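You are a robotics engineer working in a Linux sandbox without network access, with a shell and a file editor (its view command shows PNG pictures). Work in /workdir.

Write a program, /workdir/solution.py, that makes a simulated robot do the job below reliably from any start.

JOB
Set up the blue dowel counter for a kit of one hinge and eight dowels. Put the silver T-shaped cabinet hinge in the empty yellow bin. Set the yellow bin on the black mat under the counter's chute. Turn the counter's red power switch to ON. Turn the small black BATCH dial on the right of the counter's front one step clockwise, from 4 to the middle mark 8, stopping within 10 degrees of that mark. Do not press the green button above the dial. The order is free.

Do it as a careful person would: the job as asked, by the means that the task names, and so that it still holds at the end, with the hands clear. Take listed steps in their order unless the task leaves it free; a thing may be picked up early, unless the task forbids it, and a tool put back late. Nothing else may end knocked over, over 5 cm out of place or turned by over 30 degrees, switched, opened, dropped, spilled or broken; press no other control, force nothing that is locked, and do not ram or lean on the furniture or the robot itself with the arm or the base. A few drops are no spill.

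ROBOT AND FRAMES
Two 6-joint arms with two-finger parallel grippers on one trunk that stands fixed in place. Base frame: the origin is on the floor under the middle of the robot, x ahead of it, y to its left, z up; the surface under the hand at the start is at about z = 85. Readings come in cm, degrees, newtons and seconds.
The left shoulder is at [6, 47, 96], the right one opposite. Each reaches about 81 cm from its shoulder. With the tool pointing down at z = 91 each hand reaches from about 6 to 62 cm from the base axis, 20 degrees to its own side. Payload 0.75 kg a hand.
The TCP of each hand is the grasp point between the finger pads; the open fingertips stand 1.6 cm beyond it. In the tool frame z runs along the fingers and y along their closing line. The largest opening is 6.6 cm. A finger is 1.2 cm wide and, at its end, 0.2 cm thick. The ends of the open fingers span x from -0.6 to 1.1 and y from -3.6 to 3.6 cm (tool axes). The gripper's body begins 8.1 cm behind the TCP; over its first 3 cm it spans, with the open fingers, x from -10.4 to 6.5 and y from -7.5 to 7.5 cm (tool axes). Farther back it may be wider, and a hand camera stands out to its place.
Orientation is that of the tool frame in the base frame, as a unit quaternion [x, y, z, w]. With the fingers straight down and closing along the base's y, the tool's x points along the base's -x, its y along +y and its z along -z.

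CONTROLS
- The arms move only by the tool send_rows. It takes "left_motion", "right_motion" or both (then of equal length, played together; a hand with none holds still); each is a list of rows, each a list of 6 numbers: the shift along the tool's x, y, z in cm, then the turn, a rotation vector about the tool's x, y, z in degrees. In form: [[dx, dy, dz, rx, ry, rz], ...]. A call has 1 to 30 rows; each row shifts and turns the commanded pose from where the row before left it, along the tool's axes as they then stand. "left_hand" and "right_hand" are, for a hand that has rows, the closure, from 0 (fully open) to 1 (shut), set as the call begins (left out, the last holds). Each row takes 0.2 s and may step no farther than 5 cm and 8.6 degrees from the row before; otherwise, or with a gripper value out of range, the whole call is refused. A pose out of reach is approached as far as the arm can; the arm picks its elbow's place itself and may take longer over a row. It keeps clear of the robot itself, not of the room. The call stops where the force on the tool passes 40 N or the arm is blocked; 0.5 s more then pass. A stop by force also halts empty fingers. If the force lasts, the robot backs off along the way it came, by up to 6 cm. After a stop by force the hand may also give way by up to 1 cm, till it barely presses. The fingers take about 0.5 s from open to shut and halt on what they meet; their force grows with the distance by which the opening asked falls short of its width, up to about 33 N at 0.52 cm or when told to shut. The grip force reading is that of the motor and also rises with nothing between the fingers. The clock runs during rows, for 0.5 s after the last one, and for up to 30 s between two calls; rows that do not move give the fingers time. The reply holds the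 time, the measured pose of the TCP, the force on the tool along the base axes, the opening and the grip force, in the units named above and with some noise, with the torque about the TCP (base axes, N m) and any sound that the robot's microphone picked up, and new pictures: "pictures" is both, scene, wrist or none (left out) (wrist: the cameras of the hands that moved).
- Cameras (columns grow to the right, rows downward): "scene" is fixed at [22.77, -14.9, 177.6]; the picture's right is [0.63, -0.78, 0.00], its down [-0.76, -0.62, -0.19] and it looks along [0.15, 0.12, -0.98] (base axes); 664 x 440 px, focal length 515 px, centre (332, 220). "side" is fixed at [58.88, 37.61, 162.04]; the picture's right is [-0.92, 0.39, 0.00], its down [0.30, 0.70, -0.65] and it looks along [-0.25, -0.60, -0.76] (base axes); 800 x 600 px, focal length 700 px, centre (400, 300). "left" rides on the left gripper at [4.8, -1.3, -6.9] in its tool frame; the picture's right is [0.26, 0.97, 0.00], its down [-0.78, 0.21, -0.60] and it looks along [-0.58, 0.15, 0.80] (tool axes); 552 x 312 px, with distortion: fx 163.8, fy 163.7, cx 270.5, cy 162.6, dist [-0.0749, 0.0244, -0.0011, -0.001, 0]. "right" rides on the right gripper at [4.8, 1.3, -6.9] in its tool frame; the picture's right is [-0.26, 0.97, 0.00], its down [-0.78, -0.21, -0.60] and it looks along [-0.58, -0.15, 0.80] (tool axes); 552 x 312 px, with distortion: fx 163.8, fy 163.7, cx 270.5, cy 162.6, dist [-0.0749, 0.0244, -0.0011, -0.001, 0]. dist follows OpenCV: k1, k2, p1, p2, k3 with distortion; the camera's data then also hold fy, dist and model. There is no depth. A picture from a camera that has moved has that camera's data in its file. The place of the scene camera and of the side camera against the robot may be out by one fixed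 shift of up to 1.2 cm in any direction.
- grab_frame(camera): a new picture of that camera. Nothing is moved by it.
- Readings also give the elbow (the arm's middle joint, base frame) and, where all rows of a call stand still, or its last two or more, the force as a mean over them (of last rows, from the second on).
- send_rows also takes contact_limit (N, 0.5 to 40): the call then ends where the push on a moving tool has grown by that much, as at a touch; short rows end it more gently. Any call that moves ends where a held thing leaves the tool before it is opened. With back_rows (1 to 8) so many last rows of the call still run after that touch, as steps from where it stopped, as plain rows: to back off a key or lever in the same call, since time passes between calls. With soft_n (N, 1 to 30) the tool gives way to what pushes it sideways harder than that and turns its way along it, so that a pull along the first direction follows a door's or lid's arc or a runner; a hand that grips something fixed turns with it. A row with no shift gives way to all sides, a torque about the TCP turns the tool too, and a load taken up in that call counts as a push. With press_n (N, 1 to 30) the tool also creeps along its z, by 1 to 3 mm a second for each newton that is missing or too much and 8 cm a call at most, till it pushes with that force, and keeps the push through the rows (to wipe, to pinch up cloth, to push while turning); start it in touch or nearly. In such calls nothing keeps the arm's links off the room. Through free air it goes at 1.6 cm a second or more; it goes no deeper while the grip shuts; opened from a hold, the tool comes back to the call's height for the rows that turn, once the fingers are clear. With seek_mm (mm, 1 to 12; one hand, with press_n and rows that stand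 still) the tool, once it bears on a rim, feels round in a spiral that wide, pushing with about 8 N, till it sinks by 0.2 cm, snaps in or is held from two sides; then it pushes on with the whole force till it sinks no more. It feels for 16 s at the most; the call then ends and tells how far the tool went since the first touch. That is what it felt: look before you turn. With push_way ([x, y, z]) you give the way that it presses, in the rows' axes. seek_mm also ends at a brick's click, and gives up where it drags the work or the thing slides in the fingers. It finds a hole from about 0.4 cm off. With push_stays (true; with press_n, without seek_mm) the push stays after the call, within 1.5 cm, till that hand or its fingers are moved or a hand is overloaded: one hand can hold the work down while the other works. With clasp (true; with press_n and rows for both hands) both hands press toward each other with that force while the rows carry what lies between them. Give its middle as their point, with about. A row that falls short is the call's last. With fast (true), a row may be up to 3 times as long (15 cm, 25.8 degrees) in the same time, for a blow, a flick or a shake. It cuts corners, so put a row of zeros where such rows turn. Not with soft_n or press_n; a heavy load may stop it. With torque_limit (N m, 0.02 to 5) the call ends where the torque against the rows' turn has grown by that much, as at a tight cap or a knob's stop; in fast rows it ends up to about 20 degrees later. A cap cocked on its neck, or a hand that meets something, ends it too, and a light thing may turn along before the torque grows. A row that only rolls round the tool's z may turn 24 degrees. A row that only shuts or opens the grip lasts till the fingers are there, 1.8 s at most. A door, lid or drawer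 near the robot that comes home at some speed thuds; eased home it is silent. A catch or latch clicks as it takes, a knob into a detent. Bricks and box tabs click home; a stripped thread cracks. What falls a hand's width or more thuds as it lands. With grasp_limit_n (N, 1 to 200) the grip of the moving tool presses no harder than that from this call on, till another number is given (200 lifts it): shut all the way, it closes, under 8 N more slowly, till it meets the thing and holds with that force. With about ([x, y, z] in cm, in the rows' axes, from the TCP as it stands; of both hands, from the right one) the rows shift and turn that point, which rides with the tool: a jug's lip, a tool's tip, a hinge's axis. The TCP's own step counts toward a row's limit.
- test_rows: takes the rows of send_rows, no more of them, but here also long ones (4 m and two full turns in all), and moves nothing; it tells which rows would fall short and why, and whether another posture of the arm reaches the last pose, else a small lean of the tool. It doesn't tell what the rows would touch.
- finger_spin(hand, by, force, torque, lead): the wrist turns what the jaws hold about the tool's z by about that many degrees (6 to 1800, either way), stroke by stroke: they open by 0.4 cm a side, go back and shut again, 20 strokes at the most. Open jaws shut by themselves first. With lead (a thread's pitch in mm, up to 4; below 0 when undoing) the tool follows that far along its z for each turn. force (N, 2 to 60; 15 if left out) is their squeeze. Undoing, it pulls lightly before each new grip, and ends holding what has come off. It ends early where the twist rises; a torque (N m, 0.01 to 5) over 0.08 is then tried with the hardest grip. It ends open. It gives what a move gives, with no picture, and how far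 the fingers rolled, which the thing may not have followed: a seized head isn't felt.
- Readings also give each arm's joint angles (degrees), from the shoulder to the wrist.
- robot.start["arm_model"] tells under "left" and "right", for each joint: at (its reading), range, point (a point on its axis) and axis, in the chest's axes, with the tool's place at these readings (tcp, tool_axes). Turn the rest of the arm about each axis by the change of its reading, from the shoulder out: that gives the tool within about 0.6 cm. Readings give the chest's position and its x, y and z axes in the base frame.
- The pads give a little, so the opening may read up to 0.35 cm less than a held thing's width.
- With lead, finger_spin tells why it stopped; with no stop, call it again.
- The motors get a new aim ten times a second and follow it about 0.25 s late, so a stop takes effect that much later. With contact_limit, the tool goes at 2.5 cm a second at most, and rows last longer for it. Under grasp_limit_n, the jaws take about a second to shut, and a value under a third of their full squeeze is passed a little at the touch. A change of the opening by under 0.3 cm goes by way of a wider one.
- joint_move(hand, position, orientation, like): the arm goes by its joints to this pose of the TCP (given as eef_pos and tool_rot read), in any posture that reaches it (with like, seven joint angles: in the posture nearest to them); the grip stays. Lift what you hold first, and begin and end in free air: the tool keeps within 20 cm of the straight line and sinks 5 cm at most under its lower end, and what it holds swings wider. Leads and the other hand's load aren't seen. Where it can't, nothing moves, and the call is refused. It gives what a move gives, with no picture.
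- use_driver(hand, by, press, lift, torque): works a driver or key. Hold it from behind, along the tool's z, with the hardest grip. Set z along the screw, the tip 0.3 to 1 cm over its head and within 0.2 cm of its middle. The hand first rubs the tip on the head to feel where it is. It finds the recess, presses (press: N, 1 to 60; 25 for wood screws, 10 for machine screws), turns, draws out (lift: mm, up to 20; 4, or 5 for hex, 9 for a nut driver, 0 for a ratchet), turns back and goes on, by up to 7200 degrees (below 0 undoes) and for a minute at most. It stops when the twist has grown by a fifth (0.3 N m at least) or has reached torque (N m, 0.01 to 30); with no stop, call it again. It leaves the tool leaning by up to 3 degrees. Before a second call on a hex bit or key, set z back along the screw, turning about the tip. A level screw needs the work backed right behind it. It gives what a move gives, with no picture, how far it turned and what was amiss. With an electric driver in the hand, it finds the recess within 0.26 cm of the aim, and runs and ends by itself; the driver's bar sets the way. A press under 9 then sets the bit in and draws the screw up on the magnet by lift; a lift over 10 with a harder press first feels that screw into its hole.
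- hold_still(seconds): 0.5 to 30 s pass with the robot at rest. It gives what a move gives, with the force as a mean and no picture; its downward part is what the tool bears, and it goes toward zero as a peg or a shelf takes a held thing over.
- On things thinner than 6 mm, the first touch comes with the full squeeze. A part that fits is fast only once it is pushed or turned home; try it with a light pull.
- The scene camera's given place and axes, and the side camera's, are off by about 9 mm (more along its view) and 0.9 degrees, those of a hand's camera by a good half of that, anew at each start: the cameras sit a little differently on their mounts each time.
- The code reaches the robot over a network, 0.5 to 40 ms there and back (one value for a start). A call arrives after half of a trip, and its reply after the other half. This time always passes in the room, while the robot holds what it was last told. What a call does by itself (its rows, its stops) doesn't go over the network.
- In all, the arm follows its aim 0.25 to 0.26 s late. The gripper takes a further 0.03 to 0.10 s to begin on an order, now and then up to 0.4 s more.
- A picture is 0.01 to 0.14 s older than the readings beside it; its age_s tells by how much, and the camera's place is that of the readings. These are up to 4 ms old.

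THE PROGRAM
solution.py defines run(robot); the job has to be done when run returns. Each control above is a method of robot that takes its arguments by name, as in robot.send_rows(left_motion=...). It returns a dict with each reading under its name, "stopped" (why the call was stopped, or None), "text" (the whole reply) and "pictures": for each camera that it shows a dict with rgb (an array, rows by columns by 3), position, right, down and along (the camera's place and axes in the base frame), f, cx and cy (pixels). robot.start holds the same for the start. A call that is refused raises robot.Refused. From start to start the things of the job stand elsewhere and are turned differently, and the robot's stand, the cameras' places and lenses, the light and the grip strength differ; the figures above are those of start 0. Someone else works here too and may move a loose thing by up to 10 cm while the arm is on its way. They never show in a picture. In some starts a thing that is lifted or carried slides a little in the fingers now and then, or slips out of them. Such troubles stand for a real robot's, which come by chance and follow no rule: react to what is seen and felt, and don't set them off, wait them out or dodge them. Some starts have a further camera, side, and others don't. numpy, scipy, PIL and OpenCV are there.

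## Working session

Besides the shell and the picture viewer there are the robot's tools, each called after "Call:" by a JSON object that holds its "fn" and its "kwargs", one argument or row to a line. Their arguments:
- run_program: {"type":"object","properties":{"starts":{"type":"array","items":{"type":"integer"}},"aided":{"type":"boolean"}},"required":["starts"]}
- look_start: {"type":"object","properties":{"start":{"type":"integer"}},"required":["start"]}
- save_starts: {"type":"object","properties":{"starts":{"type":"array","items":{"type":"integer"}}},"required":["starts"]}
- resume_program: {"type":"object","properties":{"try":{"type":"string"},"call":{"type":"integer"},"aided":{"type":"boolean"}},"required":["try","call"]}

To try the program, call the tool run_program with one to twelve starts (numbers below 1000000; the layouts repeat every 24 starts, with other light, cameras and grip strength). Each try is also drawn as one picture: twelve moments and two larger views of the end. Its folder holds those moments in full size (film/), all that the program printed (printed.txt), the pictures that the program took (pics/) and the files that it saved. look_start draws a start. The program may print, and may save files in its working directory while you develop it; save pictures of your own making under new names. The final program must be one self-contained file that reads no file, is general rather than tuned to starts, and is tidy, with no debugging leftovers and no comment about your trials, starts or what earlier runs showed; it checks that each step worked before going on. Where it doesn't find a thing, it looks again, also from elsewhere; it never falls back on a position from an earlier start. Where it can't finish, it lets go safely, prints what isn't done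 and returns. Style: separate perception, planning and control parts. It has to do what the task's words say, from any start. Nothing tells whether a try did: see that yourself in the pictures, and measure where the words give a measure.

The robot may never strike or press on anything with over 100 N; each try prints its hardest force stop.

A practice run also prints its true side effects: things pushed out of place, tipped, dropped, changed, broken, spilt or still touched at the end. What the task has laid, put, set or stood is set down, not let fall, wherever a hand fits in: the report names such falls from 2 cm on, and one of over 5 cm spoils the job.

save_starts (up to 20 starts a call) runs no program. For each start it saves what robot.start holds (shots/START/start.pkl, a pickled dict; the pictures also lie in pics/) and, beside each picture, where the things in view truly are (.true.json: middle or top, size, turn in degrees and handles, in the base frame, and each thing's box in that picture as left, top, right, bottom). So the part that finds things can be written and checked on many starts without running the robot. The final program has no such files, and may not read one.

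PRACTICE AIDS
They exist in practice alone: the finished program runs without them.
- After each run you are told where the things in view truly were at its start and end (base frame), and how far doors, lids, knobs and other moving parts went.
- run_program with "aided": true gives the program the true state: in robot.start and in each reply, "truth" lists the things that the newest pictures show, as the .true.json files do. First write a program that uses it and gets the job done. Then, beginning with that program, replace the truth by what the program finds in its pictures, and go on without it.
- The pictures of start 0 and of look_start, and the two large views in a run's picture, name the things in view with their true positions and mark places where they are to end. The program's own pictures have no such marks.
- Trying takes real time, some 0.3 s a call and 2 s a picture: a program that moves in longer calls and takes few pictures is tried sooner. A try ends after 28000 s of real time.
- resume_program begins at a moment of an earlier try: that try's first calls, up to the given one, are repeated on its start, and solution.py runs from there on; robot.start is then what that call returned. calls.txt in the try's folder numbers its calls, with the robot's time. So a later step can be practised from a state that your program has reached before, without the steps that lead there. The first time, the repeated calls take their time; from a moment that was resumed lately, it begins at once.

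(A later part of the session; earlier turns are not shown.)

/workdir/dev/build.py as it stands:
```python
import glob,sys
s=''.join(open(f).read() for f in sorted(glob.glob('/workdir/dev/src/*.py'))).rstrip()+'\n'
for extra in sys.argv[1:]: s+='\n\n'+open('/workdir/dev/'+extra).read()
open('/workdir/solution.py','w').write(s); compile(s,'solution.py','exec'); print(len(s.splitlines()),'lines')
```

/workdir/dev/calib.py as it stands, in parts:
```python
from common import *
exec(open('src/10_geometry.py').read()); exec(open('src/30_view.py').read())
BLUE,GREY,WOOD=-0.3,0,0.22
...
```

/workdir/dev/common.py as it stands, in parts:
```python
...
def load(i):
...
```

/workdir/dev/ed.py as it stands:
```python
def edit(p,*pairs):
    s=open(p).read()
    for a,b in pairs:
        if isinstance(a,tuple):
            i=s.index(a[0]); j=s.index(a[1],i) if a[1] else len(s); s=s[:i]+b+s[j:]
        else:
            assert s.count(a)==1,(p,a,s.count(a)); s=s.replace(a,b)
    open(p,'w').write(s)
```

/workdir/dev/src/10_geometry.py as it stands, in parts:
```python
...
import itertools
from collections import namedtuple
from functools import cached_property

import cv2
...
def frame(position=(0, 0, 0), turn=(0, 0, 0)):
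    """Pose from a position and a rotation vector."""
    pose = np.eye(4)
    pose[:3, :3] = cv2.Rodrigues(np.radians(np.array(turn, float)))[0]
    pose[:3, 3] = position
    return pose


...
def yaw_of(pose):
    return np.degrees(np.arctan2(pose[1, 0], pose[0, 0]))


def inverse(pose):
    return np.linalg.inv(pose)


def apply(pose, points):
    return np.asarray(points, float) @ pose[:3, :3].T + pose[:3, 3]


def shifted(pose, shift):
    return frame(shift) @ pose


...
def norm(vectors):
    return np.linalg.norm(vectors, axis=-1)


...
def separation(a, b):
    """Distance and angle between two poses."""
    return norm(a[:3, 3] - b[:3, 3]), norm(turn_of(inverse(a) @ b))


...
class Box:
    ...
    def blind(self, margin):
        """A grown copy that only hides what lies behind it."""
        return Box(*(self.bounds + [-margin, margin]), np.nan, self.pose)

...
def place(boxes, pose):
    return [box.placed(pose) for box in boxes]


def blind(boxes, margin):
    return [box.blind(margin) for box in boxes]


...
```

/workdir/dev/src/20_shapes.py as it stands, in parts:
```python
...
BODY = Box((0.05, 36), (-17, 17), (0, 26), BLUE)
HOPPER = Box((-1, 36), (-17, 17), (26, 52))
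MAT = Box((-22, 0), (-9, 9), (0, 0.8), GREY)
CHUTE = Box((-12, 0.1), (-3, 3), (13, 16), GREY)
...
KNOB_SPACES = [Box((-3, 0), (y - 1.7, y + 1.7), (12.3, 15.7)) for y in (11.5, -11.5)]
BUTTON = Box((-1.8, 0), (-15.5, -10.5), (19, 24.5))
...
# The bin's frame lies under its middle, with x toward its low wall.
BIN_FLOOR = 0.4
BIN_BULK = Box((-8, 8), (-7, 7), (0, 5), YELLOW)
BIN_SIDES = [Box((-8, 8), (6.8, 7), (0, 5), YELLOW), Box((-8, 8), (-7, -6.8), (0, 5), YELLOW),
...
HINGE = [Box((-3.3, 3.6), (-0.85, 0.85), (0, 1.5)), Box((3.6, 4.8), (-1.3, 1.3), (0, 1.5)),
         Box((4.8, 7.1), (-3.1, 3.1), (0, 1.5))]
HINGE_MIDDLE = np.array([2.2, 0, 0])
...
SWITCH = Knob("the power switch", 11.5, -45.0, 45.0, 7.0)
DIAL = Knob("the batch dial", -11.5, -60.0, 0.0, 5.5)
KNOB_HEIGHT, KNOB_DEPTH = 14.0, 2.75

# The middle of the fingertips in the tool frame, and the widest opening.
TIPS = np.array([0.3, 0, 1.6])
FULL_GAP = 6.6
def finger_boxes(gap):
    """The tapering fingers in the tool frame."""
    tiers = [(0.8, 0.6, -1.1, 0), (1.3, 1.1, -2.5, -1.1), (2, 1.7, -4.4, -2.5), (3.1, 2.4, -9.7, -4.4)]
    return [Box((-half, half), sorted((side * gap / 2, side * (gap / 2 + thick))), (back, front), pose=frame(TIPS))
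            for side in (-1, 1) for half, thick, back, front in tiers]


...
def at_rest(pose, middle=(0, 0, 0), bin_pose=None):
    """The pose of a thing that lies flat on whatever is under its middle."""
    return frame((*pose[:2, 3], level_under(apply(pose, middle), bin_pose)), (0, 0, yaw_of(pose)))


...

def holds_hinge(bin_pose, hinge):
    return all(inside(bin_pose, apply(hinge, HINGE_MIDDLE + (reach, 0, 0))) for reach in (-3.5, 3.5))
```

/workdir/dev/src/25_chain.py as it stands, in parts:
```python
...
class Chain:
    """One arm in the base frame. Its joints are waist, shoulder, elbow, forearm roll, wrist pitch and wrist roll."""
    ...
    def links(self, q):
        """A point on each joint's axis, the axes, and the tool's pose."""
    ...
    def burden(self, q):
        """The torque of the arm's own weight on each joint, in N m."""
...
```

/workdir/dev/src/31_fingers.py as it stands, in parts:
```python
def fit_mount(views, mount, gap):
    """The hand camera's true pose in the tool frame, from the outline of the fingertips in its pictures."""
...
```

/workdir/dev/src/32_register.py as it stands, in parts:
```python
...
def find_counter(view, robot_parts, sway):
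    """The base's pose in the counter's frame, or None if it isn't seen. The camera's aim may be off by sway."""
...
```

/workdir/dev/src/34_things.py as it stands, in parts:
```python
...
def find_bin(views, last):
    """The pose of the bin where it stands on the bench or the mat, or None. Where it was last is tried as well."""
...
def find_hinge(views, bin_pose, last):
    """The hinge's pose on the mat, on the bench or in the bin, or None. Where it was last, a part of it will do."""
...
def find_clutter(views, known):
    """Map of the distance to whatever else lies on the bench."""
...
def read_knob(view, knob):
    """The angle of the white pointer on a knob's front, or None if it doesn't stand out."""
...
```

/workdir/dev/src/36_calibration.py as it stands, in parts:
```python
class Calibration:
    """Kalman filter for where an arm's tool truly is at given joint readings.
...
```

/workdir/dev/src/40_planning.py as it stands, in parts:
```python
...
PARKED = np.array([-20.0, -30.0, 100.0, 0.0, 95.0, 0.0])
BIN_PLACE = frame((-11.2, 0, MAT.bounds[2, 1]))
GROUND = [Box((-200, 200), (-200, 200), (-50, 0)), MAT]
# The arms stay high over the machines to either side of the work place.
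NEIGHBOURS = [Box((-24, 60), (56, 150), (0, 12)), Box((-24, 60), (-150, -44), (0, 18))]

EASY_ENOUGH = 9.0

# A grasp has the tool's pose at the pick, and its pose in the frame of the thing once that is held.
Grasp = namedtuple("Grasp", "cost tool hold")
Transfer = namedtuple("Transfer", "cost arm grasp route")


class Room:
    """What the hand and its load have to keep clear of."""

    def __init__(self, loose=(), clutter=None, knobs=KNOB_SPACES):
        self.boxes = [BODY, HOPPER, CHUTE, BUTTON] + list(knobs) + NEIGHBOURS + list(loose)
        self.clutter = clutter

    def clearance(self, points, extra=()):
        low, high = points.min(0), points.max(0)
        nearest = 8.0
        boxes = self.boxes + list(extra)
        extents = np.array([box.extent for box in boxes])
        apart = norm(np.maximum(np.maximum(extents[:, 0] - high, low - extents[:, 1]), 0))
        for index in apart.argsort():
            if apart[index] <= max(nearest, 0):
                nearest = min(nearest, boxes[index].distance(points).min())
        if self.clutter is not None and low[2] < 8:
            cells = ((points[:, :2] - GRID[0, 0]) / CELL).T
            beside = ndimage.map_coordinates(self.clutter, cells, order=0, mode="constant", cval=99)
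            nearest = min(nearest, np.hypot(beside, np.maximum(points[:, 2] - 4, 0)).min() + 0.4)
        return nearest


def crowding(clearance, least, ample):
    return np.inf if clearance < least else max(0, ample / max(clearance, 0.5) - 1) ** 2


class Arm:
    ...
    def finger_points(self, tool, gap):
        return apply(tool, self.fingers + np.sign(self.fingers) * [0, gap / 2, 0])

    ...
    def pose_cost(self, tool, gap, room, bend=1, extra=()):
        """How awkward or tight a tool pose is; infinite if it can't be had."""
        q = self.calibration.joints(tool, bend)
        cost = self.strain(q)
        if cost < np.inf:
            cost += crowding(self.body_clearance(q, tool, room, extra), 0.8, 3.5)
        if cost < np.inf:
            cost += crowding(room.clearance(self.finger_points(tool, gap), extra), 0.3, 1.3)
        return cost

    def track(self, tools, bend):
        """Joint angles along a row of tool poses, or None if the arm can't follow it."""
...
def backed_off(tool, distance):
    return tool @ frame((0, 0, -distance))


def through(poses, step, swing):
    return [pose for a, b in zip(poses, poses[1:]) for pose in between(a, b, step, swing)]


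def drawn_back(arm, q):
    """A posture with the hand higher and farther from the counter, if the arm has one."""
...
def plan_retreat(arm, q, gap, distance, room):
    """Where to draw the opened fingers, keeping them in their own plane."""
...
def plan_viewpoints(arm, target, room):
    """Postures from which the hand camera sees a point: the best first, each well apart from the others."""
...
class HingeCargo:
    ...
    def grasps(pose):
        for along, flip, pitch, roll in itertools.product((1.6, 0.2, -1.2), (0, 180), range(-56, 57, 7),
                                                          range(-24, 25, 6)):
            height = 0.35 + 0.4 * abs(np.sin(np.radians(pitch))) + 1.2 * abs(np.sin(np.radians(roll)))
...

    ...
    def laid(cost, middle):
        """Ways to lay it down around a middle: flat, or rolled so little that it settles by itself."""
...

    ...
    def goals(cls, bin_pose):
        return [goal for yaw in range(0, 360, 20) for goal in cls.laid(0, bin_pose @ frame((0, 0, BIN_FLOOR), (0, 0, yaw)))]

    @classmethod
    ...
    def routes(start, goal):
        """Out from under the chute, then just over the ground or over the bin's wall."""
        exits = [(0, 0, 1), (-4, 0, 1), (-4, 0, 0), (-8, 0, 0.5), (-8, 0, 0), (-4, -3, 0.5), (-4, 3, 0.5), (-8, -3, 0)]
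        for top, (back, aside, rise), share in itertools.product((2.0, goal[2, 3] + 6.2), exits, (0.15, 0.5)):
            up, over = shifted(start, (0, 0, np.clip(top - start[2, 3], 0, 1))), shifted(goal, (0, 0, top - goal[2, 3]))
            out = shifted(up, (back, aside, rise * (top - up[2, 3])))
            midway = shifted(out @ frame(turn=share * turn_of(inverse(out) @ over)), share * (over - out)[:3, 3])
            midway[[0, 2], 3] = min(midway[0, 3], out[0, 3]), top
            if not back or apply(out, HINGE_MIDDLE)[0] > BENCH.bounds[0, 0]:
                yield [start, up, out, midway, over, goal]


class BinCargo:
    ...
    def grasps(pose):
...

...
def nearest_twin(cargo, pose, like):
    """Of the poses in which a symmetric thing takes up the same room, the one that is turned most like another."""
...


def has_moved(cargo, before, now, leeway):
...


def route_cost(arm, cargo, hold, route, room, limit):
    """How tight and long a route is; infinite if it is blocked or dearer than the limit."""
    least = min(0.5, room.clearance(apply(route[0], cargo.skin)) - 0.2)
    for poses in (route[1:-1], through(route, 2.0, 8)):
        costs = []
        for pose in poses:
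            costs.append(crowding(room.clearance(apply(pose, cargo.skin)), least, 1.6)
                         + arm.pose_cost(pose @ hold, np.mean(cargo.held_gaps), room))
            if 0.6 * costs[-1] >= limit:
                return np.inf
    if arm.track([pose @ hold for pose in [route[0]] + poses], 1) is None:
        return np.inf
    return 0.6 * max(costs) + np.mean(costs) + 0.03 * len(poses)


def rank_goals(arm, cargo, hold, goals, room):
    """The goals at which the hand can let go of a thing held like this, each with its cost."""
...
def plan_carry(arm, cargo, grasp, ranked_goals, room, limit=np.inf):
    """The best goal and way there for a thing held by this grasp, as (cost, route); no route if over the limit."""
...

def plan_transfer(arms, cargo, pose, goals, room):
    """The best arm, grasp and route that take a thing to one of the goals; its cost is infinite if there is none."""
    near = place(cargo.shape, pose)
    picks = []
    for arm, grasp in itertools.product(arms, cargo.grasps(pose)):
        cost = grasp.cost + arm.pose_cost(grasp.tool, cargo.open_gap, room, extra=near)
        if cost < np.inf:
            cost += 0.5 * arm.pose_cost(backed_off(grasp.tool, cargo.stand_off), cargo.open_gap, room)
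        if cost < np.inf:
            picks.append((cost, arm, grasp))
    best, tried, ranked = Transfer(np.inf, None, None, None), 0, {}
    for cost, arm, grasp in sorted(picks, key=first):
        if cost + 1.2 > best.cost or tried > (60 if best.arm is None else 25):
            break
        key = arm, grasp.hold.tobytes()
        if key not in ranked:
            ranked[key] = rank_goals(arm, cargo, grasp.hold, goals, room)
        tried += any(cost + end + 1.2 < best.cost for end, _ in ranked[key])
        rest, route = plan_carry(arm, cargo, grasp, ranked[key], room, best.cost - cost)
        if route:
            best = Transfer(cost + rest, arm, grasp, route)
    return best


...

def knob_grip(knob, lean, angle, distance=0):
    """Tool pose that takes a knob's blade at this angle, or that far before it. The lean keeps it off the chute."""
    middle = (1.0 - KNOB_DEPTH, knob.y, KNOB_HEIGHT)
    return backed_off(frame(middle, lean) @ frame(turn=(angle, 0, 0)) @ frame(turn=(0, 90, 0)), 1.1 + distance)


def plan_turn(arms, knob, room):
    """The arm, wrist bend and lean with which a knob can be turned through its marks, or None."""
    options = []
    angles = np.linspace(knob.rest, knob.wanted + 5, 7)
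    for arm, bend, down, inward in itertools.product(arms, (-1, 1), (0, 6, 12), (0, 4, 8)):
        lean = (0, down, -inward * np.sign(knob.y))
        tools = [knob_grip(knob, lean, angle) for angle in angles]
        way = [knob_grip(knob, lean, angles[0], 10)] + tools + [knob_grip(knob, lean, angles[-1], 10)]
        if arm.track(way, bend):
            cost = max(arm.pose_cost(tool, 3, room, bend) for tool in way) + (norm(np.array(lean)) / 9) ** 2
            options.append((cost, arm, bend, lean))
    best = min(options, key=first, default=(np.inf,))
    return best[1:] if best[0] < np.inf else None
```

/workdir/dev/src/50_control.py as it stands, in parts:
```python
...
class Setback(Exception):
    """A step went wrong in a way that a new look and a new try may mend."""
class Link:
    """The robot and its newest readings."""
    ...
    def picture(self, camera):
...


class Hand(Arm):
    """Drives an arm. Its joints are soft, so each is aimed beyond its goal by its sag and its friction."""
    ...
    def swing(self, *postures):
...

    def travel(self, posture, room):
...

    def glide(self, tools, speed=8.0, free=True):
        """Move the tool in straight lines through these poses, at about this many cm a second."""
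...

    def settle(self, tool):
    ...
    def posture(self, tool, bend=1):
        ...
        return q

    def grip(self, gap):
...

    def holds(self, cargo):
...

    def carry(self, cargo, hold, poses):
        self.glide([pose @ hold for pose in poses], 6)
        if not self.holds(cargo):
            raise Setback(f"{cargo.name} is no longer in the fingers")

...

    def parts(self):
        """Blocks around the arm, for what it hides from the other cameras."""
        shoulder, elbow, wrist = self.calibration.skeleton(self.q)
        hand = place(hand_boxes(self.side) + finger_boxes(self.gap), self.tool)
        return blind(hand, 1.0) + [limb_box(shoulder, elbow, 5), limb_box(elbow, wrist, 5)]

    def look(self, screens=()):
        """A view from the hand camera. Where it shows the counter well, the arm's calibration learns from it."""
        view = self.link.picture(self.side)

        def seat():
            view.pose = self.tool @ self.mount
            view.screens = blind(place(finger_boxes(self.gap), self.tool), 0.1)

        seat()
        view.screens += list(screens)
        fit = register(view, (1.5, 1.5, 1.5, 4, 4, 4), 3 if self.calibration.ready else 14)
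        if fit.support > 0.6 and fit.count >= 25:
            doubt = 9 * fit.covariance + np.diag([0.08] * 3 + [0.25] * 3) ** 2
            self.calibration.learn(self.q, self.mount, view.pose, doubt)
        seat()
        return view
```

```bash
cd /workdir/dev && cp -r src src_bak1 && python - <<'E'
from ed import edit
edit('src/40_planning.py',
('EASY_ENOUGH = 9.0\n','EASY_ENOUGH, HOPELESS = 9.0, 50.0\n'),
('Transfer = namedtuple("Transfer", "cost arm grasp route")\n',
 'Transfer = namedtuple("Transfer", "cost arm cargo grasp route", defaults=(np.inf, None, None, None, None))\n'
 'Turn = namedtuple("Turn", "cost arm bend lean", defaults=(np.inf, None, None, None))\n'),
('''    """What the hand and its load have to keep clear of."""

    def __init__(self, loose=(), clutter=None, knobs=KNOB_SPACES):
        self.boxes = [BODY, HOPPER, CHUTE, BUTTON] + list(knobs) + NEIGHBOURS + list(loose)
        self.clutter = clutter
''','''    """What the hand and its load have to keep clear of. Mishaps are tool poses at which a try went wrong."""

    def __init__(self, boxes, clutter, mishaps):
        self.boxes = [BODY, HOPPER, CHUTE, BUTTON] + NEIGHBOURS + boxes
        self.clutter, self.mishaps = clutter, mishaps

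    def misgiving(self, tool):
        return sum(2.5 * np.exp(-np.sum(np.divide(separation(tool, mishap), (4, 20)) ** 2)) for mishap in self.mishaps)
'''),
('''            cost += crowding(room.clearance(self.finger_points(tool, gap), extra), 0.3, 1.3)
''','''            cost += crowding(room.clearance(self.finger_points(tool, gap), extra), 0.3, 1.3) + room.misgiving(tool)
'''),
('''        return [goal for yaw in range(0, 360, 20) for goal in cls.laid(0, bin_pose @ frame((0, 0, BIN_FLOOR), (0, 0, yaw)))]
''','''        """In the middle of the bin, and rather along it than across."""
        return [goal for yaw in range(0, 360, 20)
                for goal in cls.laid(np.sin(np.radians(yaw)) ** 2, bin_pose @ frame((0, 0, BIN_FLOOR), (0, 0, yaw)))]
'''),
('''            up, over = shifted(start, (0, 0, np.clip(top - start[2, 3], 0, 1))), shifted(goal, (0, 0, top - goal[2, 3]))
''','''            up = shifted(start, (0, 0, np.clip(top - start[2, 3], 0, 1)))
            over = shifted(goal, (0, 0, top - goal[2, 3]))
'''),
('def route_cost(','''class Layout(namedtuple("Layout", "bin hinge clutter mishaps", defaults=(None, None, None, ()))):
    """Where the loose things were last; None for one that hasn't been found yet."""

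    def pose(self, cargo):
        return self.bin if cargo is BinCargo else self.hinge

    @property
    def stowed(self):
        return self.bin is not None and self.hinge is not None and holds_hinge(self.bin, self.hinge)

    def change(self, cargo, pose):
        """The least motion that takes a thing to this pose."""
        return nearest_twin(cargo, pose, self.pose(cargo)) @ inverse(self.pose(cargo))

    def after(self, plan):
        """The layout once a transfer is made. A hinge in the bin goes along with it."""
        if plan.cargo is HingeCargo:
            return self._replace(hinge=at_rest(plan.route[-1], HINGE_MIDDLE, self.bin))
        hinge = plan.route[-1] @ inverse(plan.route[0]) @ self.hinge if self.stowed else self.hinge
        return self._replace(bin=plan.route[-1], hinge=hinge)

    def room(self, moved=None, knobs=KNOB_SPACES):
        riders = [moved, HingeCargo] if moved is BinCargo and self.stowed else [moved]
        loose = [box for cargo in (BinCargo, HingeCargo) if cargo not in riders and self.pose(cargo) is not None
                 for box in place(cargo.shape, self.pose(cargo))]
        return Room(loose + list(knobs), self.clutter, self.mishaps)


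def route_cost('''),
(('def plan_transfer(','def knob_grip('),'''def plan_transfer(arms, cargo, goals, layout):
    """The best arm, grasp and route that take a thing to one of the goals; its cost is infinite if there is none."""
    pose, room = layout.pose(cargo), layout.room(cargo)
    near = place(cargo.shape, pose)
    picks = []
    for arm, grasp in itertools.product(arms, cargo.grasps(pose)):
        cost = grasp.cost + arm.pose_cost(grasp.tool, cargo.open_gap, room, extra=near)
        if cost < np.inf:
            cost += 0.5 * arm.pose_cost(backed_off(grasp.tool, cargo.stand_off), cargo.open_gap, room)
        if cost < np.inf:
            picks.append((cost, arm, grasp))
    best, tried, ranked = Transfer(), 0, {}
    for cost, arm, grasp in sorted(picks, key=first):
        if cost + 1.2 > best.cost or tried > (60 if best.arm is None else 25):
            break
        key = arm, grasp.hold.tobytes()
        if key not in ranked:
            ranked[key] = rank_goals(arm, cargo, grasp.hold, goals, room)
        tried += any(cost + end + 1.2 < best.cost for end, _ in ranked[key])
        rest, route = plan_carry(arm, cargo, grasp, ranked[key], room, best.cost - cost)
        if route:
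            best = Transfer(cost + rest, arm, cargo, grasp, route)
    return best


def plan_halt(arms, cargo, layout, shunned):
    halts = [(cost, pose) for cost, pose in cargo.halts(layout.pose(cargo))
             if all(has_moved(cargo, other.pose(cargo), at_rest(pose, cargo.middle), 2.5) for other in shunned)]
    return plan_transfer(arms, cargo, halts, layout)


def plan_move(arms, cargo, layout):
    """A transfer of a thing to its goal or, where that is tight or out of reach, one that makes this easier."""
    best = plan_transfer(arms, cargo, cargo.goals(layout.bin), layout)
    for shunted in dict.fromkeys((cargo, BinCargo)):
        tried = [layout]
        while best.cost > EASY_ENOUGH and len(tried) < 4:
            stage = plan_halt(arms, shunted, layout, tried)
            if stage.cost + 4 >= best.cost:
                break
            tried.append(layout.after(stage))
            onward = plan_transfer(arms, cargo, cargo.goals(tried[-1].bin), tried[-1])
            best = min(best, stage._replace(cost=stage.cost + 1 + min(onward.cost, HOPELESS)), key=first)
    return best


def reroute(plan, tool, goals, layout):
    """A transfer with the same hold that sets out from another tool pose."""
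    room, grasp = layout.room(plan.cargo), plan.grasp._replace(tool=tool)
    ranked = rank_goals(plan.arm, plan.cargo, grasp.hold, goals, room)
    cost, route = plan_carry(plan.arm, plan.cargo, grasp, ranked, room)
    return plan._replace(cost=cost + plan.arm.pose_cost(tool, plan.cargo.open_gap, room), grasp=grasp, route=route)


def adapt(plan, planned, layout):
    """A transfer made for one layout, fitted to a newer one; its cost is infinite if it needs planning anew."""
    cargo, goal = plan.cargo, plan.route[-1]
    if any(has_moved(thing, planned.pose(thing), layout.pose(thing), 1.5) for thing in (cargo, BinCargo)):
        return Transfer()
    if cargo is HingeCargo and holds_hinge(planned.bin, goal):
        goal = planned.change(BinCargo, layout.bin) @ goal
    return reroute(plan, planned.change(cargo, layout.pose(cargo)) @ plan.grasp.tool, [(0, goal)], layout)


'''),
(('def plan_turn(',None),'''def plan_turn(arms, knob, layout):
    """The arm, wrist bend and lean with which a knob can be turned through its marks."""
    room, options = layout.room(knobs=()), [Turn()]
    angles = np.linspace(knob.rest, knob.wanted + 5, 7)
    for arm, bend, down, inward in itertools.product(arms, (-1, 1), (0, 6, 12), (0, 4, 8)):
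        lean = (0, down, -inward * np.sign(knob.y))
        tools = [knob_grip(knob, lean, angle) for angle in angles]
        way = [knob_grip(knob, lean, angles[0], 11)] + tools + [knob_grip(knob, lean, angles[-1], 11)]
        if arm.track(way, bend):
            cost = max(arm.pose_cost(tool, 3, room, bend) for tool in way) + (norm(np.array(lean)) / 9) ** 2
            options.append(Turn(cost, arm, bend, lean))
    return min(options, key=first)


'''))
edit('src/20_shapes.py',
('''def holds_hinge(''','''def stands_in_place(bin_pose):
    corners = apply(bin_pose, list(itertools.product(*BIN_BULK.bounds[:2], [0])))
    return MAT.distance(corners).max() < 0.5 and separation(bin_pose, BIN_PLACE)[0] < 1.8


def holds_hinge('''),
('BIN_FLOOR = 0.4\n','BIN_PLACE = frame((-11.2, 0, MAT.bounds[2, 1]))\nBIN_FLOOR = 0.4\n'))
edit('src/40_planning.py',('BIN_PLACE = frame((-11.2, 0, MAT.bounds[2, 1]))\n',''))
edit('src/10_geometry.py',('import cached_property\n','import cached_property, partial\n'),('import namedtuple\n','import Counter, namedtuple\n'))
edit('src/50_control.py',
(('    def carry(','    def parts('),'''    def check_hold(self, cargo):
        if not self.holds(cargo):
            raise Setback(f"{cargo.name} isn't in the fingers")

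    def pick(self, cargo, tool):
        near = backed_off(tool, cargo.stand_off - 2.5)
        self.glide([backed_off(tool, cargo.stand_off), near], 5)
        self.settle(near)
        self.glide([backed_off(tool, 0.6)], 3)
        self.glide([tool, shifted(tool, (0, 0, -cargo.sink))], 2, free=False)
        self.grip(0)
        self.check_hold(cargo)

    def carry(self, plan, poses):
        tools = [pose @ plan.grasp.hold for pose in poses]
        self.glide(tools, 6)
        self.settle(tools[-1])
        self.check_hold(plan.cargo)

    def lower(self, plan, pose):
        """Bring a held thing gently down until it bears on the ground."""
        tool = pose @ plan.grasp.hold
        self.glide([shifted(tool, (0, 0, 1))], 4, free=False)
        self.glide([shifted(tool, (0, 0, -0.3))], 2, free=False)

    def put_back(self, plan):
        way = through(plan.route[1:], 1.0, 5)[::-1] + [plan.route[1]]
        here = np.argmin([separation(pose @ plan.grasp.hold, self.tool)[0] for pose in way])
        self.carry(plan, way[here:])
        self.lower(plan, plan.route[0])

    def let_go(self, gap, distance, room):
        gap = max(gap, self.gap)
        self.grip(gap)
        self.glide([plan_retreat(self, self.q, gap, distance, room)], 5)

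    def twist(self, grip_at, start, end):
        """Take a knob's blade at one angle and turn it to another. Tells whether the fingers felt it get there."""
        self.grip(KNOB_OPEN_GAP)
        try:
            for distance, speed in ((2.5, 4), (0, 3)):
                self.glide([grip_at(start, distance)], speed)
                self.settle(grip_at(start, distance))
            self.grip(0)
            self.glide([grip_at(end)], 6, free=False)
            return KNOB_HELD_GAPS[0] < self.gap < KNOB_HELD_GAPS[1] and separation(self.tool, grip_at(end))[1] < 5
        finally:
            self.grip(KNOB_OPEN_GAP)
            self.glide([backed_off(self.tool, 5)], 4)

'''),
('''    def look(self, screens=()):''','''    def find_mount(self):
        """Learn how the hand camera sits, from the open fingers before several backgrounds."""
        self.grip(FULL_GAP)
        views = []
        for waist, pitch in ((-20, 70), (-20, 31), (10, 60)):
            self.swing(np.r_[waist, PARKED[1:4], pitch, 0])
            views.append(self.link.picture(self.side))
        fit = fit_mount(views, self.mount, self.gap)
        if fit.support > 0.4:
            self.mount = fit.pose

    def look(self, screens=()):'''))
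edit('src/20_shapes.py',('KNOB_HEIGHT, KNOB_DEPTH = 14.0, 2.75\n','KNOB_HEIGHT, KNOB_DEPTH = 14.0, 2.75\nKNOB_OPEN_GAP, KNOB_HELD_GAPS = 3.0, (0.7, 1.4)\n'))
edit('src/40_planning.py',('''            cost = max(arm.pose_cost(tool, 3, room, bend) for tool in way) + (norm(np.array(lean)) / 9) ** 2
''','''            cost = max(arm.pose_cost(tool, KNOB_OPEN_GAP, room, bend) for tool in way) + (np.hypot(down, inward) / 9) ** 2
'''))
E
cat > src/60_job.py <<'E'
# ----------------------------------------------------------------------- job

LOOKOUT = np.r_[50.0, PARKED[1:]]
SEARCH_SPOTS = [(-9, 0, 4), (-12, 24, 2), (-12, -18, 2), (0, 34, 2)]

Step = namedtuple("Step", "task is_done act tries")


class Watch:
    """Keeps the layout up to date from the cameras. Seen are the things that the newest look showed."""

    def __init__(self, link, hands):
        self.link, self.hands = link, hands
        self.cameras, self.layout, self.seen = {}, Layout(), set()

    def arm_parts(self):
        return [box for hand in self.hands for box in hand.parts()]

    def place_cameras(self):
        """Register the fixed cameras that agree on where the counter is. Gives the base's pose, or None."""
        bases = []
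        for name in sorted(set(self.link.robot.start["pictures"]) - {"left", "right"}):
            view = self.link.picture(name)
            base = find_counter(view, self.arm_parts(), 0.8)
            if base is not None and (not bases or separation(base, bases[0])[0] < 5):
                self.cameras[name] = view.pose
                bases.append(base)
        if not bases:
            return None
        return frame(np.mean(bases, 0)[:3, 3], (0, 0, np.mean([yaw_of(base) for base in bases])))

    def fixed_views(self):
        views = [self.link.picture(name) for name in self.cameras]
        for view, pose in zip(views, self.cameras.values()):
            view.pose, view.screens = pose, self.arm_parts()
        return views

    def things(self):
        shapes = [([BIN_BULK], self.layout.bin), (HINGE, self.layout.hinge)]
        return [box for shape, pose in shapes if pose is not None for box in place(shape, pose)]

    def hand_view(self, hand):
        return hand.look(blind(self.things(), 0.6))

    def note_bin(self, views):
        pose = find_bin(views, self.layout.bin)
        if pose is not None:
            if self.layout.stowed:
                self.layout = self.layout._replace(hinge=self.layout.change(BinCargo, pose) @ self.layout.hinge)
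            self.layout = self.layout._replace(bin=pose)
            self.seen.add(BinCargo)

    def note_hinge(self, views):
        pose = find_hinge(views, self.layout.bin, self.layout.hinge)
        if pose is not None:
            self.layout = self.layout._replace(hinge=pose)
            self.seen.add(HingeCargo)

    def note_mishap(self, tool):
        self.layout = self.layout._replace(mishaps=(*self.layout.mishaps, tool))

    def survey(self, hand=None):
        """Look with the fixed cameras and with that of a hand. With no hand in the way, map the clutter too."""
        views = ([self.hand_view(hand)] if hand else []) + self.fixed_views()
        self.seen = set()
        self.note_bin(views)
        self.note_hinge(views)
        if hand is None:
            self.layout = self.layout._replace(clutter=find_clutter(views, self.things()))


class Job:
    """Works through the steps, looking before each try at what is still to do."""

    def __init__(self, robot):
        self.link = Link(robot)
        self.hands = [Hand(self.link, side) for side in ("left", "right")]
        self.watch = Watch(self.link, self.hands)
        self.base, self.set_knobs, self.tries = None, [], Counter()
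        self.steps = [
            Step("turn the batch dial to 8", lambda: DIAL in self.set_knobs, partial(self.turn, DIAL), 3),
            Step("put the hinge in the bin", self.hinge_is_stowed, partial(self.move, HingeCargo), 10),
            Step("set the bin on the mat", self.bin_is_placed, partial(self.move, BinCargo), 8),
            Step("turn the power switch on", lambda: SWITCH in self.set_knobs, partial(self.turn, SWITCH), 3)]

    @property
    def layout(self):
        return self.watch.layout

    def hinge_is_stowed(self):
        return HingeCargo in self.watch.seen and self.layout.stowed

    def bin_is_placed(self):
        return BinCargo in self.watch.seen and stands_in_place(self.layout.bin)

    def find_station(self):
        """Take the arms out of the cameras' way and find the counter, if need be with a hand's camera."""
        for hand in self.hands:
            hand.swing(np.r_[hand.q[0], PARKED[1:]], PARKED)
        base = self.watch.place_cameras()
        for hand in self.hands:
            if base is None:
                hand.swing(LOOKOUT)
                base = find_counter(self.link.picture(hand.side), blind(place(finger_boxes(hand.gap), hand.tool), 0.3), 6)
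                hand.swing(PARKED)
        if base is None:
            raise Setback("the counter isn't seen")
        self.base = base
        for hand in self.hands:
            hand.calibration = Calibration(hand.chain, base)

    def park(self, but=None):
        for hand in self.hands:
            if hand is not but and np.abs(hand.q - PARKED).max() > 5:
                hand.travel(PARKED, self.layout.room())

    def calibrate(self, hand):
        """Learn where a hand truly is, from its camera's views of the counter."""
        self.park()
        hand.find_mount()
        hand.calibration = Calibration(hand.chain, self.base)
        for q in plan_viewpoints(hand, SEARCH_SPOTS[0], self.layout.room()):
            hand.travel(q, self.layout.room())
            self.watch.hand_view(hand)
            if hand.calibration.ready:
                return

    def look_round(self):
        """Find the bin and the hinge; what the fixed cameras don't show is sought with the hands' cameras."""
        self.watch.survey()
        for spot in SEARCH_SPOTS:
            for hand in sorted(self.hands, key=lambda hand: not hand.calibration.ready):
                for q in plan_viewpoints(hand, spot, self.layout.room())[:2] if len(self.watch.seen) < 2 else []:
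                    if not hand.calibration.ready:
                        self.calibrate(hand)
                    if hand.calibration.ready and len(self.watch.seen) < 2:
                        self.park(but=hand)
                        hand.travel(q, self.layout.room())
                        self.watch.survey(hand)

    def prepare(self, planner, thing):
        """A plan for a calibrated hand, with the other hand out of the way."""
        hands = list(self.hands)
        while True:
            plan = planner(hands, thing, self.layout)
            if plan.cost == np.inf:
                raise Setback(f"no hand can get at {thing.name}")
            if plan.arm.calibration.ready:
                self.park(but=plan.arm)
                return plan
            self.calibrate(plan.arm)
            if not plan.arm.calibration.ready:
                hands.remove(plan.arm)

    def approach(self, plan):
        """Bring the hand before its grasp, looking on the way. Gives the plan as it fits what is seen from there."""
        hand, cargo = plan.arm, plan.cargo
        hand.grip(cargo.open_gap)
        for aloof in (True, False):
            q, planned = hand.posture(backed_off(plan.grasp.tool, cargo.stand_off)), self.layout
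            hand.travel(drawn_back(hand, q) if aloof else q, self.layout.room())
            self.watch.survey(hand)
            plan = adapt(plan, planned, self.layout)
            if plan.cost == np.inf:
                break
        return plan

    def move(self, cargo):
        for _ in range(3):
            if not {cargo, BinCargo} <= self.watch.seen:
                break
            plan = self.approach(self.prepare(plan_move, cargo))
            if plan.cost < np.inf and plan.cargo in self.watch.seen:
                return self.transfer(plan)
        raise Setback(f"{cargo.name} or its goal isn't seen where the hand can get at it")

    def transfer(self, plan):
        hand, cargo = plan.arm, plan.cargo
        try:
            hand.pick(cargo, plan.grasp.tool)
            self.deliver(plan)
        except Setback:
            self.watch.note_mishap(hand.tool)
            if hand.holds(cargo):
                hand.put_back(plan)
            raise
        finally:
            hand.let_go(cargo.release_gap, cargo.stand_off, self.layout.room(cargo))

    def deliver(self, plan):
        """Carry the held thing over its goal and set it down; the hinge follows a bin that has been moved."""
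        hand = plan.arm
        for _ in range(3):
            hand.carry(plan, plan.route[1:-1])
            planned = self.layout
            if plan.cargo is HingeCargo:
                self.watch.note_bin([self.watch.hand_view(hand)] + self.watch.fixed_views())
            if not has_moved(BinCargo, planned.bin, self.layout.bin, 0.8):
                hand.lower(plan, plan.route[-1])
                self.watch.layout = self.layout.after(plan)
                return
            goals = plan.cargo.goals(self.layout.bin) if planned.after(plan).stowed else [(0, plan.route[-1])]
            plan = reroute(plan, hand.tool, goals, self.layout)
            if plan.route is None:
                break
        raise Setback("the bin isn't where the hinge can be taken")

    def read_pointer(self, hand, knob, grip_at, roll):
        hand.grip(FULL_GAP)
        for distance in (5, 3.5, 7):
            hand.glide([grip_at(roll, distance)], 5)
            angle = read_knob(self.watch.hand_view(hand), knob)
            if angle is not None:
                return angle
        return None

    def turn(self, knob):
        """Turn a knob till its pointer is seen at the mark or, where the pointer can't be made out, felt there."""
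        _, hand, bend, lean = self.prepare(plan_turn, knob)
        grip_at = partial(knob_grip, knob, lean)
        hand.grip(FULL_GAP)
        hand.travel(hand.posture(grip_at(knob.rest, 11), bend), self.layout.room())
        self.watch.hand_view(hand)
        angle = self.read_pointer(hand, knob, grip_at, knob.rest)
        is_set = angle is not None and abs(angle - knob.wanted) <= knob.tolerance
        if not is_set:
            felt = hand.twist(grip_at, knob.rest if angle is None else angle, knob.wanted)
            angle = self.read_pointer(hand, knob, grip_at, knob.wanted)
            is_set = felt if angle is None else abs(angle - knob.wanted) <= knob.tolerance
        hand.glide([backed_off(hand.tool, 6)])
        if not is_set:
            raise Setback(f"{knob.name} isn't at its mark")
        self.set_knobs.append(knob)

    def advance(self):
        """Clear the hands, look, and try the first step that is still open. Tells whether one was."""
        if self.base is None:
            self.find_station()
        self.park()
        self.look_round()
        for step in self.steps:
            if not step.is_done() and self.tries[step.task] < step.tries:
                self.tries[step.task] += 1
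                step.act()
                return True
        self.park()
        return False


def run(robot):
    job = Job(robot)
    for _ in range(sum(step.tries for step in job.steps) + 6):
        try:
            if not job.advance():
                break
        except Setback as setback:
            print(f"Setback: {setback}.")
    for step in job.steps:
        print("Done:" if step.is_done() else "Not done:", step.task)
E
python build.py; grep -h follow ../runs/00[56]*/dev.txt | python -c "
import sys,re,numpy as np
R=[]
for l in sys.stdin:
    m=re.search(r'F \[(.*?)\]',l); f=np.array(eval(m.group(1))); R.append((np.linalg.norm(f),l[:75].strip()))
R.sort(reverse=True)
for r in R[:14]: print(round(r[0]),r[1])
print(len(R),np.percentile([r[0] for r in R],[50,90,99]))"
```

```text
1618 lines
35 t151 r follow 2 at [-10.2  23.2   5. ] err [0.1  0.3  0.74] 0.6 dq [-0.
34 t96 l follow 1 at [-19.1   2.5   4.4] err [-0.01  0.18 -0.11] 0.3 dq [ 0
33 t84 r follow 1 at [-19.5  23.    9. ] err [-0.24 -0.13  0.1 ] 0.6 dq [-0
33 t111 r follow 1 at [-12.   20.8   8.8] err [-0.   -0.02 -0.04] 0.1 dq [-
32 t96 l follow 1 at [-19.    2.4   4.5] err [ 0.15  0.03 -0.01] 0.3 dq [ 0
32 t150 l follow 1 at [-12.9   6.8   7.1] err [ 0.15 -0.11  0.11] 0.4 dq [
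31 t98 l follow 3 at [-18.9   1.5   3.4] err [-0.13 -0.16  0.05] 0.5 dq [-0
30 t88 r follow 28 at [-13.8  22.6   9. ] err [-0.09  0.03 -0.09] 0.5 dq [-
29 t99 l follow 2 at [-18.6   1.4   3. ] err [-0.08 -0.03  0.16] 0.3 dq [-0
29 t93 l follow 1 at [-15.1   7.2   4.4] err [-0.02  0.03 -0.03] 0.3 dq [-0
29 t109 r follow 32 at [-12.  21.   9.] err [-0.01  0.13  0.1 ] 0.5 dq [-0.
28 t148 l follow 24 at [-13.3   6.9   6.7] err [-0.23 -0.01 -0.24] 0.6 dq [
28 t163 r follow 5 at [-2.9 11.6 14.2] err [-0.08  0.03  0.17] 0.2 dq [-0.1
28 t174 r follow 7 at [-7.7 11.6 14. ] err [ 0.12 -0.28 -0.  ] 0.3 dq [ 0.3
312 [14.83605745 24.39329294 32.58010074]
```

```bash
cd /workdir/dev && export OMP_NUM_THREADS=1 OPENBLAS_NUM_THREADS=1 && wc -l src/60_job.py && cat > f1.py <<'E'
from t1 import *
np.set_printoptions(suppress=True,linewidth=200,precision=2)
s,T=load(0); ch={h:Chain(s['arm_model'][h],s['chest position']) for h in('left','right')}
c=ch['left']; print(c.upper,c.fore,c.hand,c.crook,c.low,c.high)
R=[]
for f in glob.glob('../runs/00[56]*/views.pkl'):
    for d in pickle.load(open(f,'rb')):
        h=d['name']
        if h not in ch: continue
        r=d['readings']; q=np.array(r[h+'_joint angles'])[Chain.MOVING]; P,A,t=ch[h].links(q)
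        F=np.array(r[h+'_force']); M=np.array(r[h+'_moment'])
        tau=np.array([a@(np.cross((t[:3,3]-p)/100,F)+M) for p,a in zip(P,A)])
        R.append((norm(F),q,tau,ch[h].burden(q),h))
R.sort(key=lambda r:-r[0])
for r in R[:14]: print(round(r[0]),r[1].round(0),r[2],r[3][1:3])
print(np.percentile(np.abs([r[2] for r in R]),[50,80,95],axis=0))
pickle.dump(R,open('f1.pkl','wb'))
E
python f1.py
```

```text
259 src/60_job.py
30.584842651221862 29.99873330659147 19.9810259996828 11.215958129492943 [-175. -104.    2. -175. -105. -175.] [175.  70. 178. 175. 126. 175.]
35 [  59.   50.   50.  -25.   45. -144.] [ 1.37  0.94 -5.01 -0.29 -4.63 -0.07] [8.67 3.55]
33 [ 46.  42.  50.   6.  81. 144.] [-0.23 -1.83 -7.16  0.33 -6.1   0.02] [7.99 3.34]
30 [  55.   44.   48.   -4.   73. -145.] [ 0.06  4.11  7.61  0.15  5.57 -0.04] [8.17 3.42]
29 [  64.   55.   42.   -6.   51. -146.] [-0.87  0.56  4.8   0.04  4.51  0.07] [8.88 3.55]
28 [ 70.  49.  46. -41.  78. -94.] [-3.43  1.68  5.43  0.7   5.3   0.  ] [8.39 3.37]
28 [52. 46. 51.  6. 42. -9.] [-0.07  2.37  6.16 -0.12  4.25  0.03] [8.58 3.7 ]
27 [ 47.  26. 110.  42. -55. -27.] [-1.39  5.22 -2.28 -0.71  1.89 -0.3 ] [6.28 2.77]
27 [ 71.  48.  46. -41.  79. -94.] [-3.97  2.53  5.91  0.71  5.71 -0.03] [8.37 3.36]
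26 [ 51.  37.  64. -22.  64.  58.] [ 1.22  0.96 -5.14 -0.31 -5.03 -0.04] [7.79 3.43]
26 [  56.   40.   59.   -5.   65. -143.] [ 0.4  -0.99 -6.24 -0.14 -5.31 -0.02] [7.89 3.39]
26 [ 60.  49.  66.  80. -72. -18.] [-2.95 -2.15  2.41  1.16 -3.55 -0.11] [8.2  3.17]
26 [ 52.  41.  67.   9.  32. -12.] [ 0.29  1.36 -4.44  0.33 -3.42  0.14] [8.14 3.57]
26 [ 57.  22.  64. -22.  66.  42.] [-2.31  2.69  6.98  0.41  4.65 -0.  ] [6.76 3.59]
25 [ 60.  46.  60. -25.  52. -98.] [-1.06  1.4   5.85  0.48  4.35 -0.  ] [8.25 3.39]
[[0.58 2.08 2.23 0.36 1.78 0.04]
 [1.71 3.41 4.64 0.77 3.29 0.08]
 [3.15 5.45 5.9  1.15 4.36 0.13]]
```

```bash
cd /workdir/dev && python - <<'E'
import pickle,numpy as np
R=pickle.load(open('f1.pkl','rb'))
F=np.array([r[0] for r in R]); q=np.array([r[1][2] for r in R])
for a in range(30,170,10):
    m=(q>=a)&(q<a+10)
    if m.any(): print(a,m.sum(),np.percentile(F[m],[50,90,100]).round(0))
E
ls ../runs/006_start19; head -c 600 ../runs/006_start19/calls.txt; cat ../runs/006_start19/printed.txt
```

```text
30 1 [4. 4. 4.]
40 12 [23. 32. 35.]
50 22 [19. 25. 28.]
60 31 [20. 26. 26.]
70 36 [18. 22. 24.]
80 16 [12. 20. 22.]
90 58 [12. 19. 24.]
100 43 [11. 17. 21.]
110 25 [11. 15. 27.]
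120 8 [15. 21. 21.]
130 15 [12. 15. 20.]
140 6 [11. 12. 13.]
150 2 [11. 12. 12.]
calls.txt
dev.txt
film
film.png
pics
printed.txt
solution.py
views.pkl
1 0.1 s grab_frame
2 0.1 s grab_frame
3 1.4 s joint_move
4 2.5 s joint_move
5 3.5 s joint_move
6 5.0 s joint_move
7 5.0 s grab_frame
8 5.7 s grab_frame
9 6.4 s grab_frame
10 6.4 s grab_frame
11 9.6 s joint_move
12 9.7 s grab_frame
13 11.2 s joint_move
14 11.2 s grab_frame
15 12.2 s joint_move
16 13.3 s joint_move
17 13.3 s grab_frame
18 14.7 s joint_move
19 15.9 s joint_move
20 15.9 s grab_frame
21 17.3 s joint_move
22 18.4 s joint_move
23 18.4 s grab_frame
24 19.6 s send_rows
25 21.0 s joint_move
26 22.3 s joint_move
27 23.6 s joint_move
28 24.8 s joint_move
29 26.4 s joint_move
30 26.5 s grathe right arm stopped: stopped in row 11 (right hand): the held thing left the tool; the commanded pose is now the measured one
```

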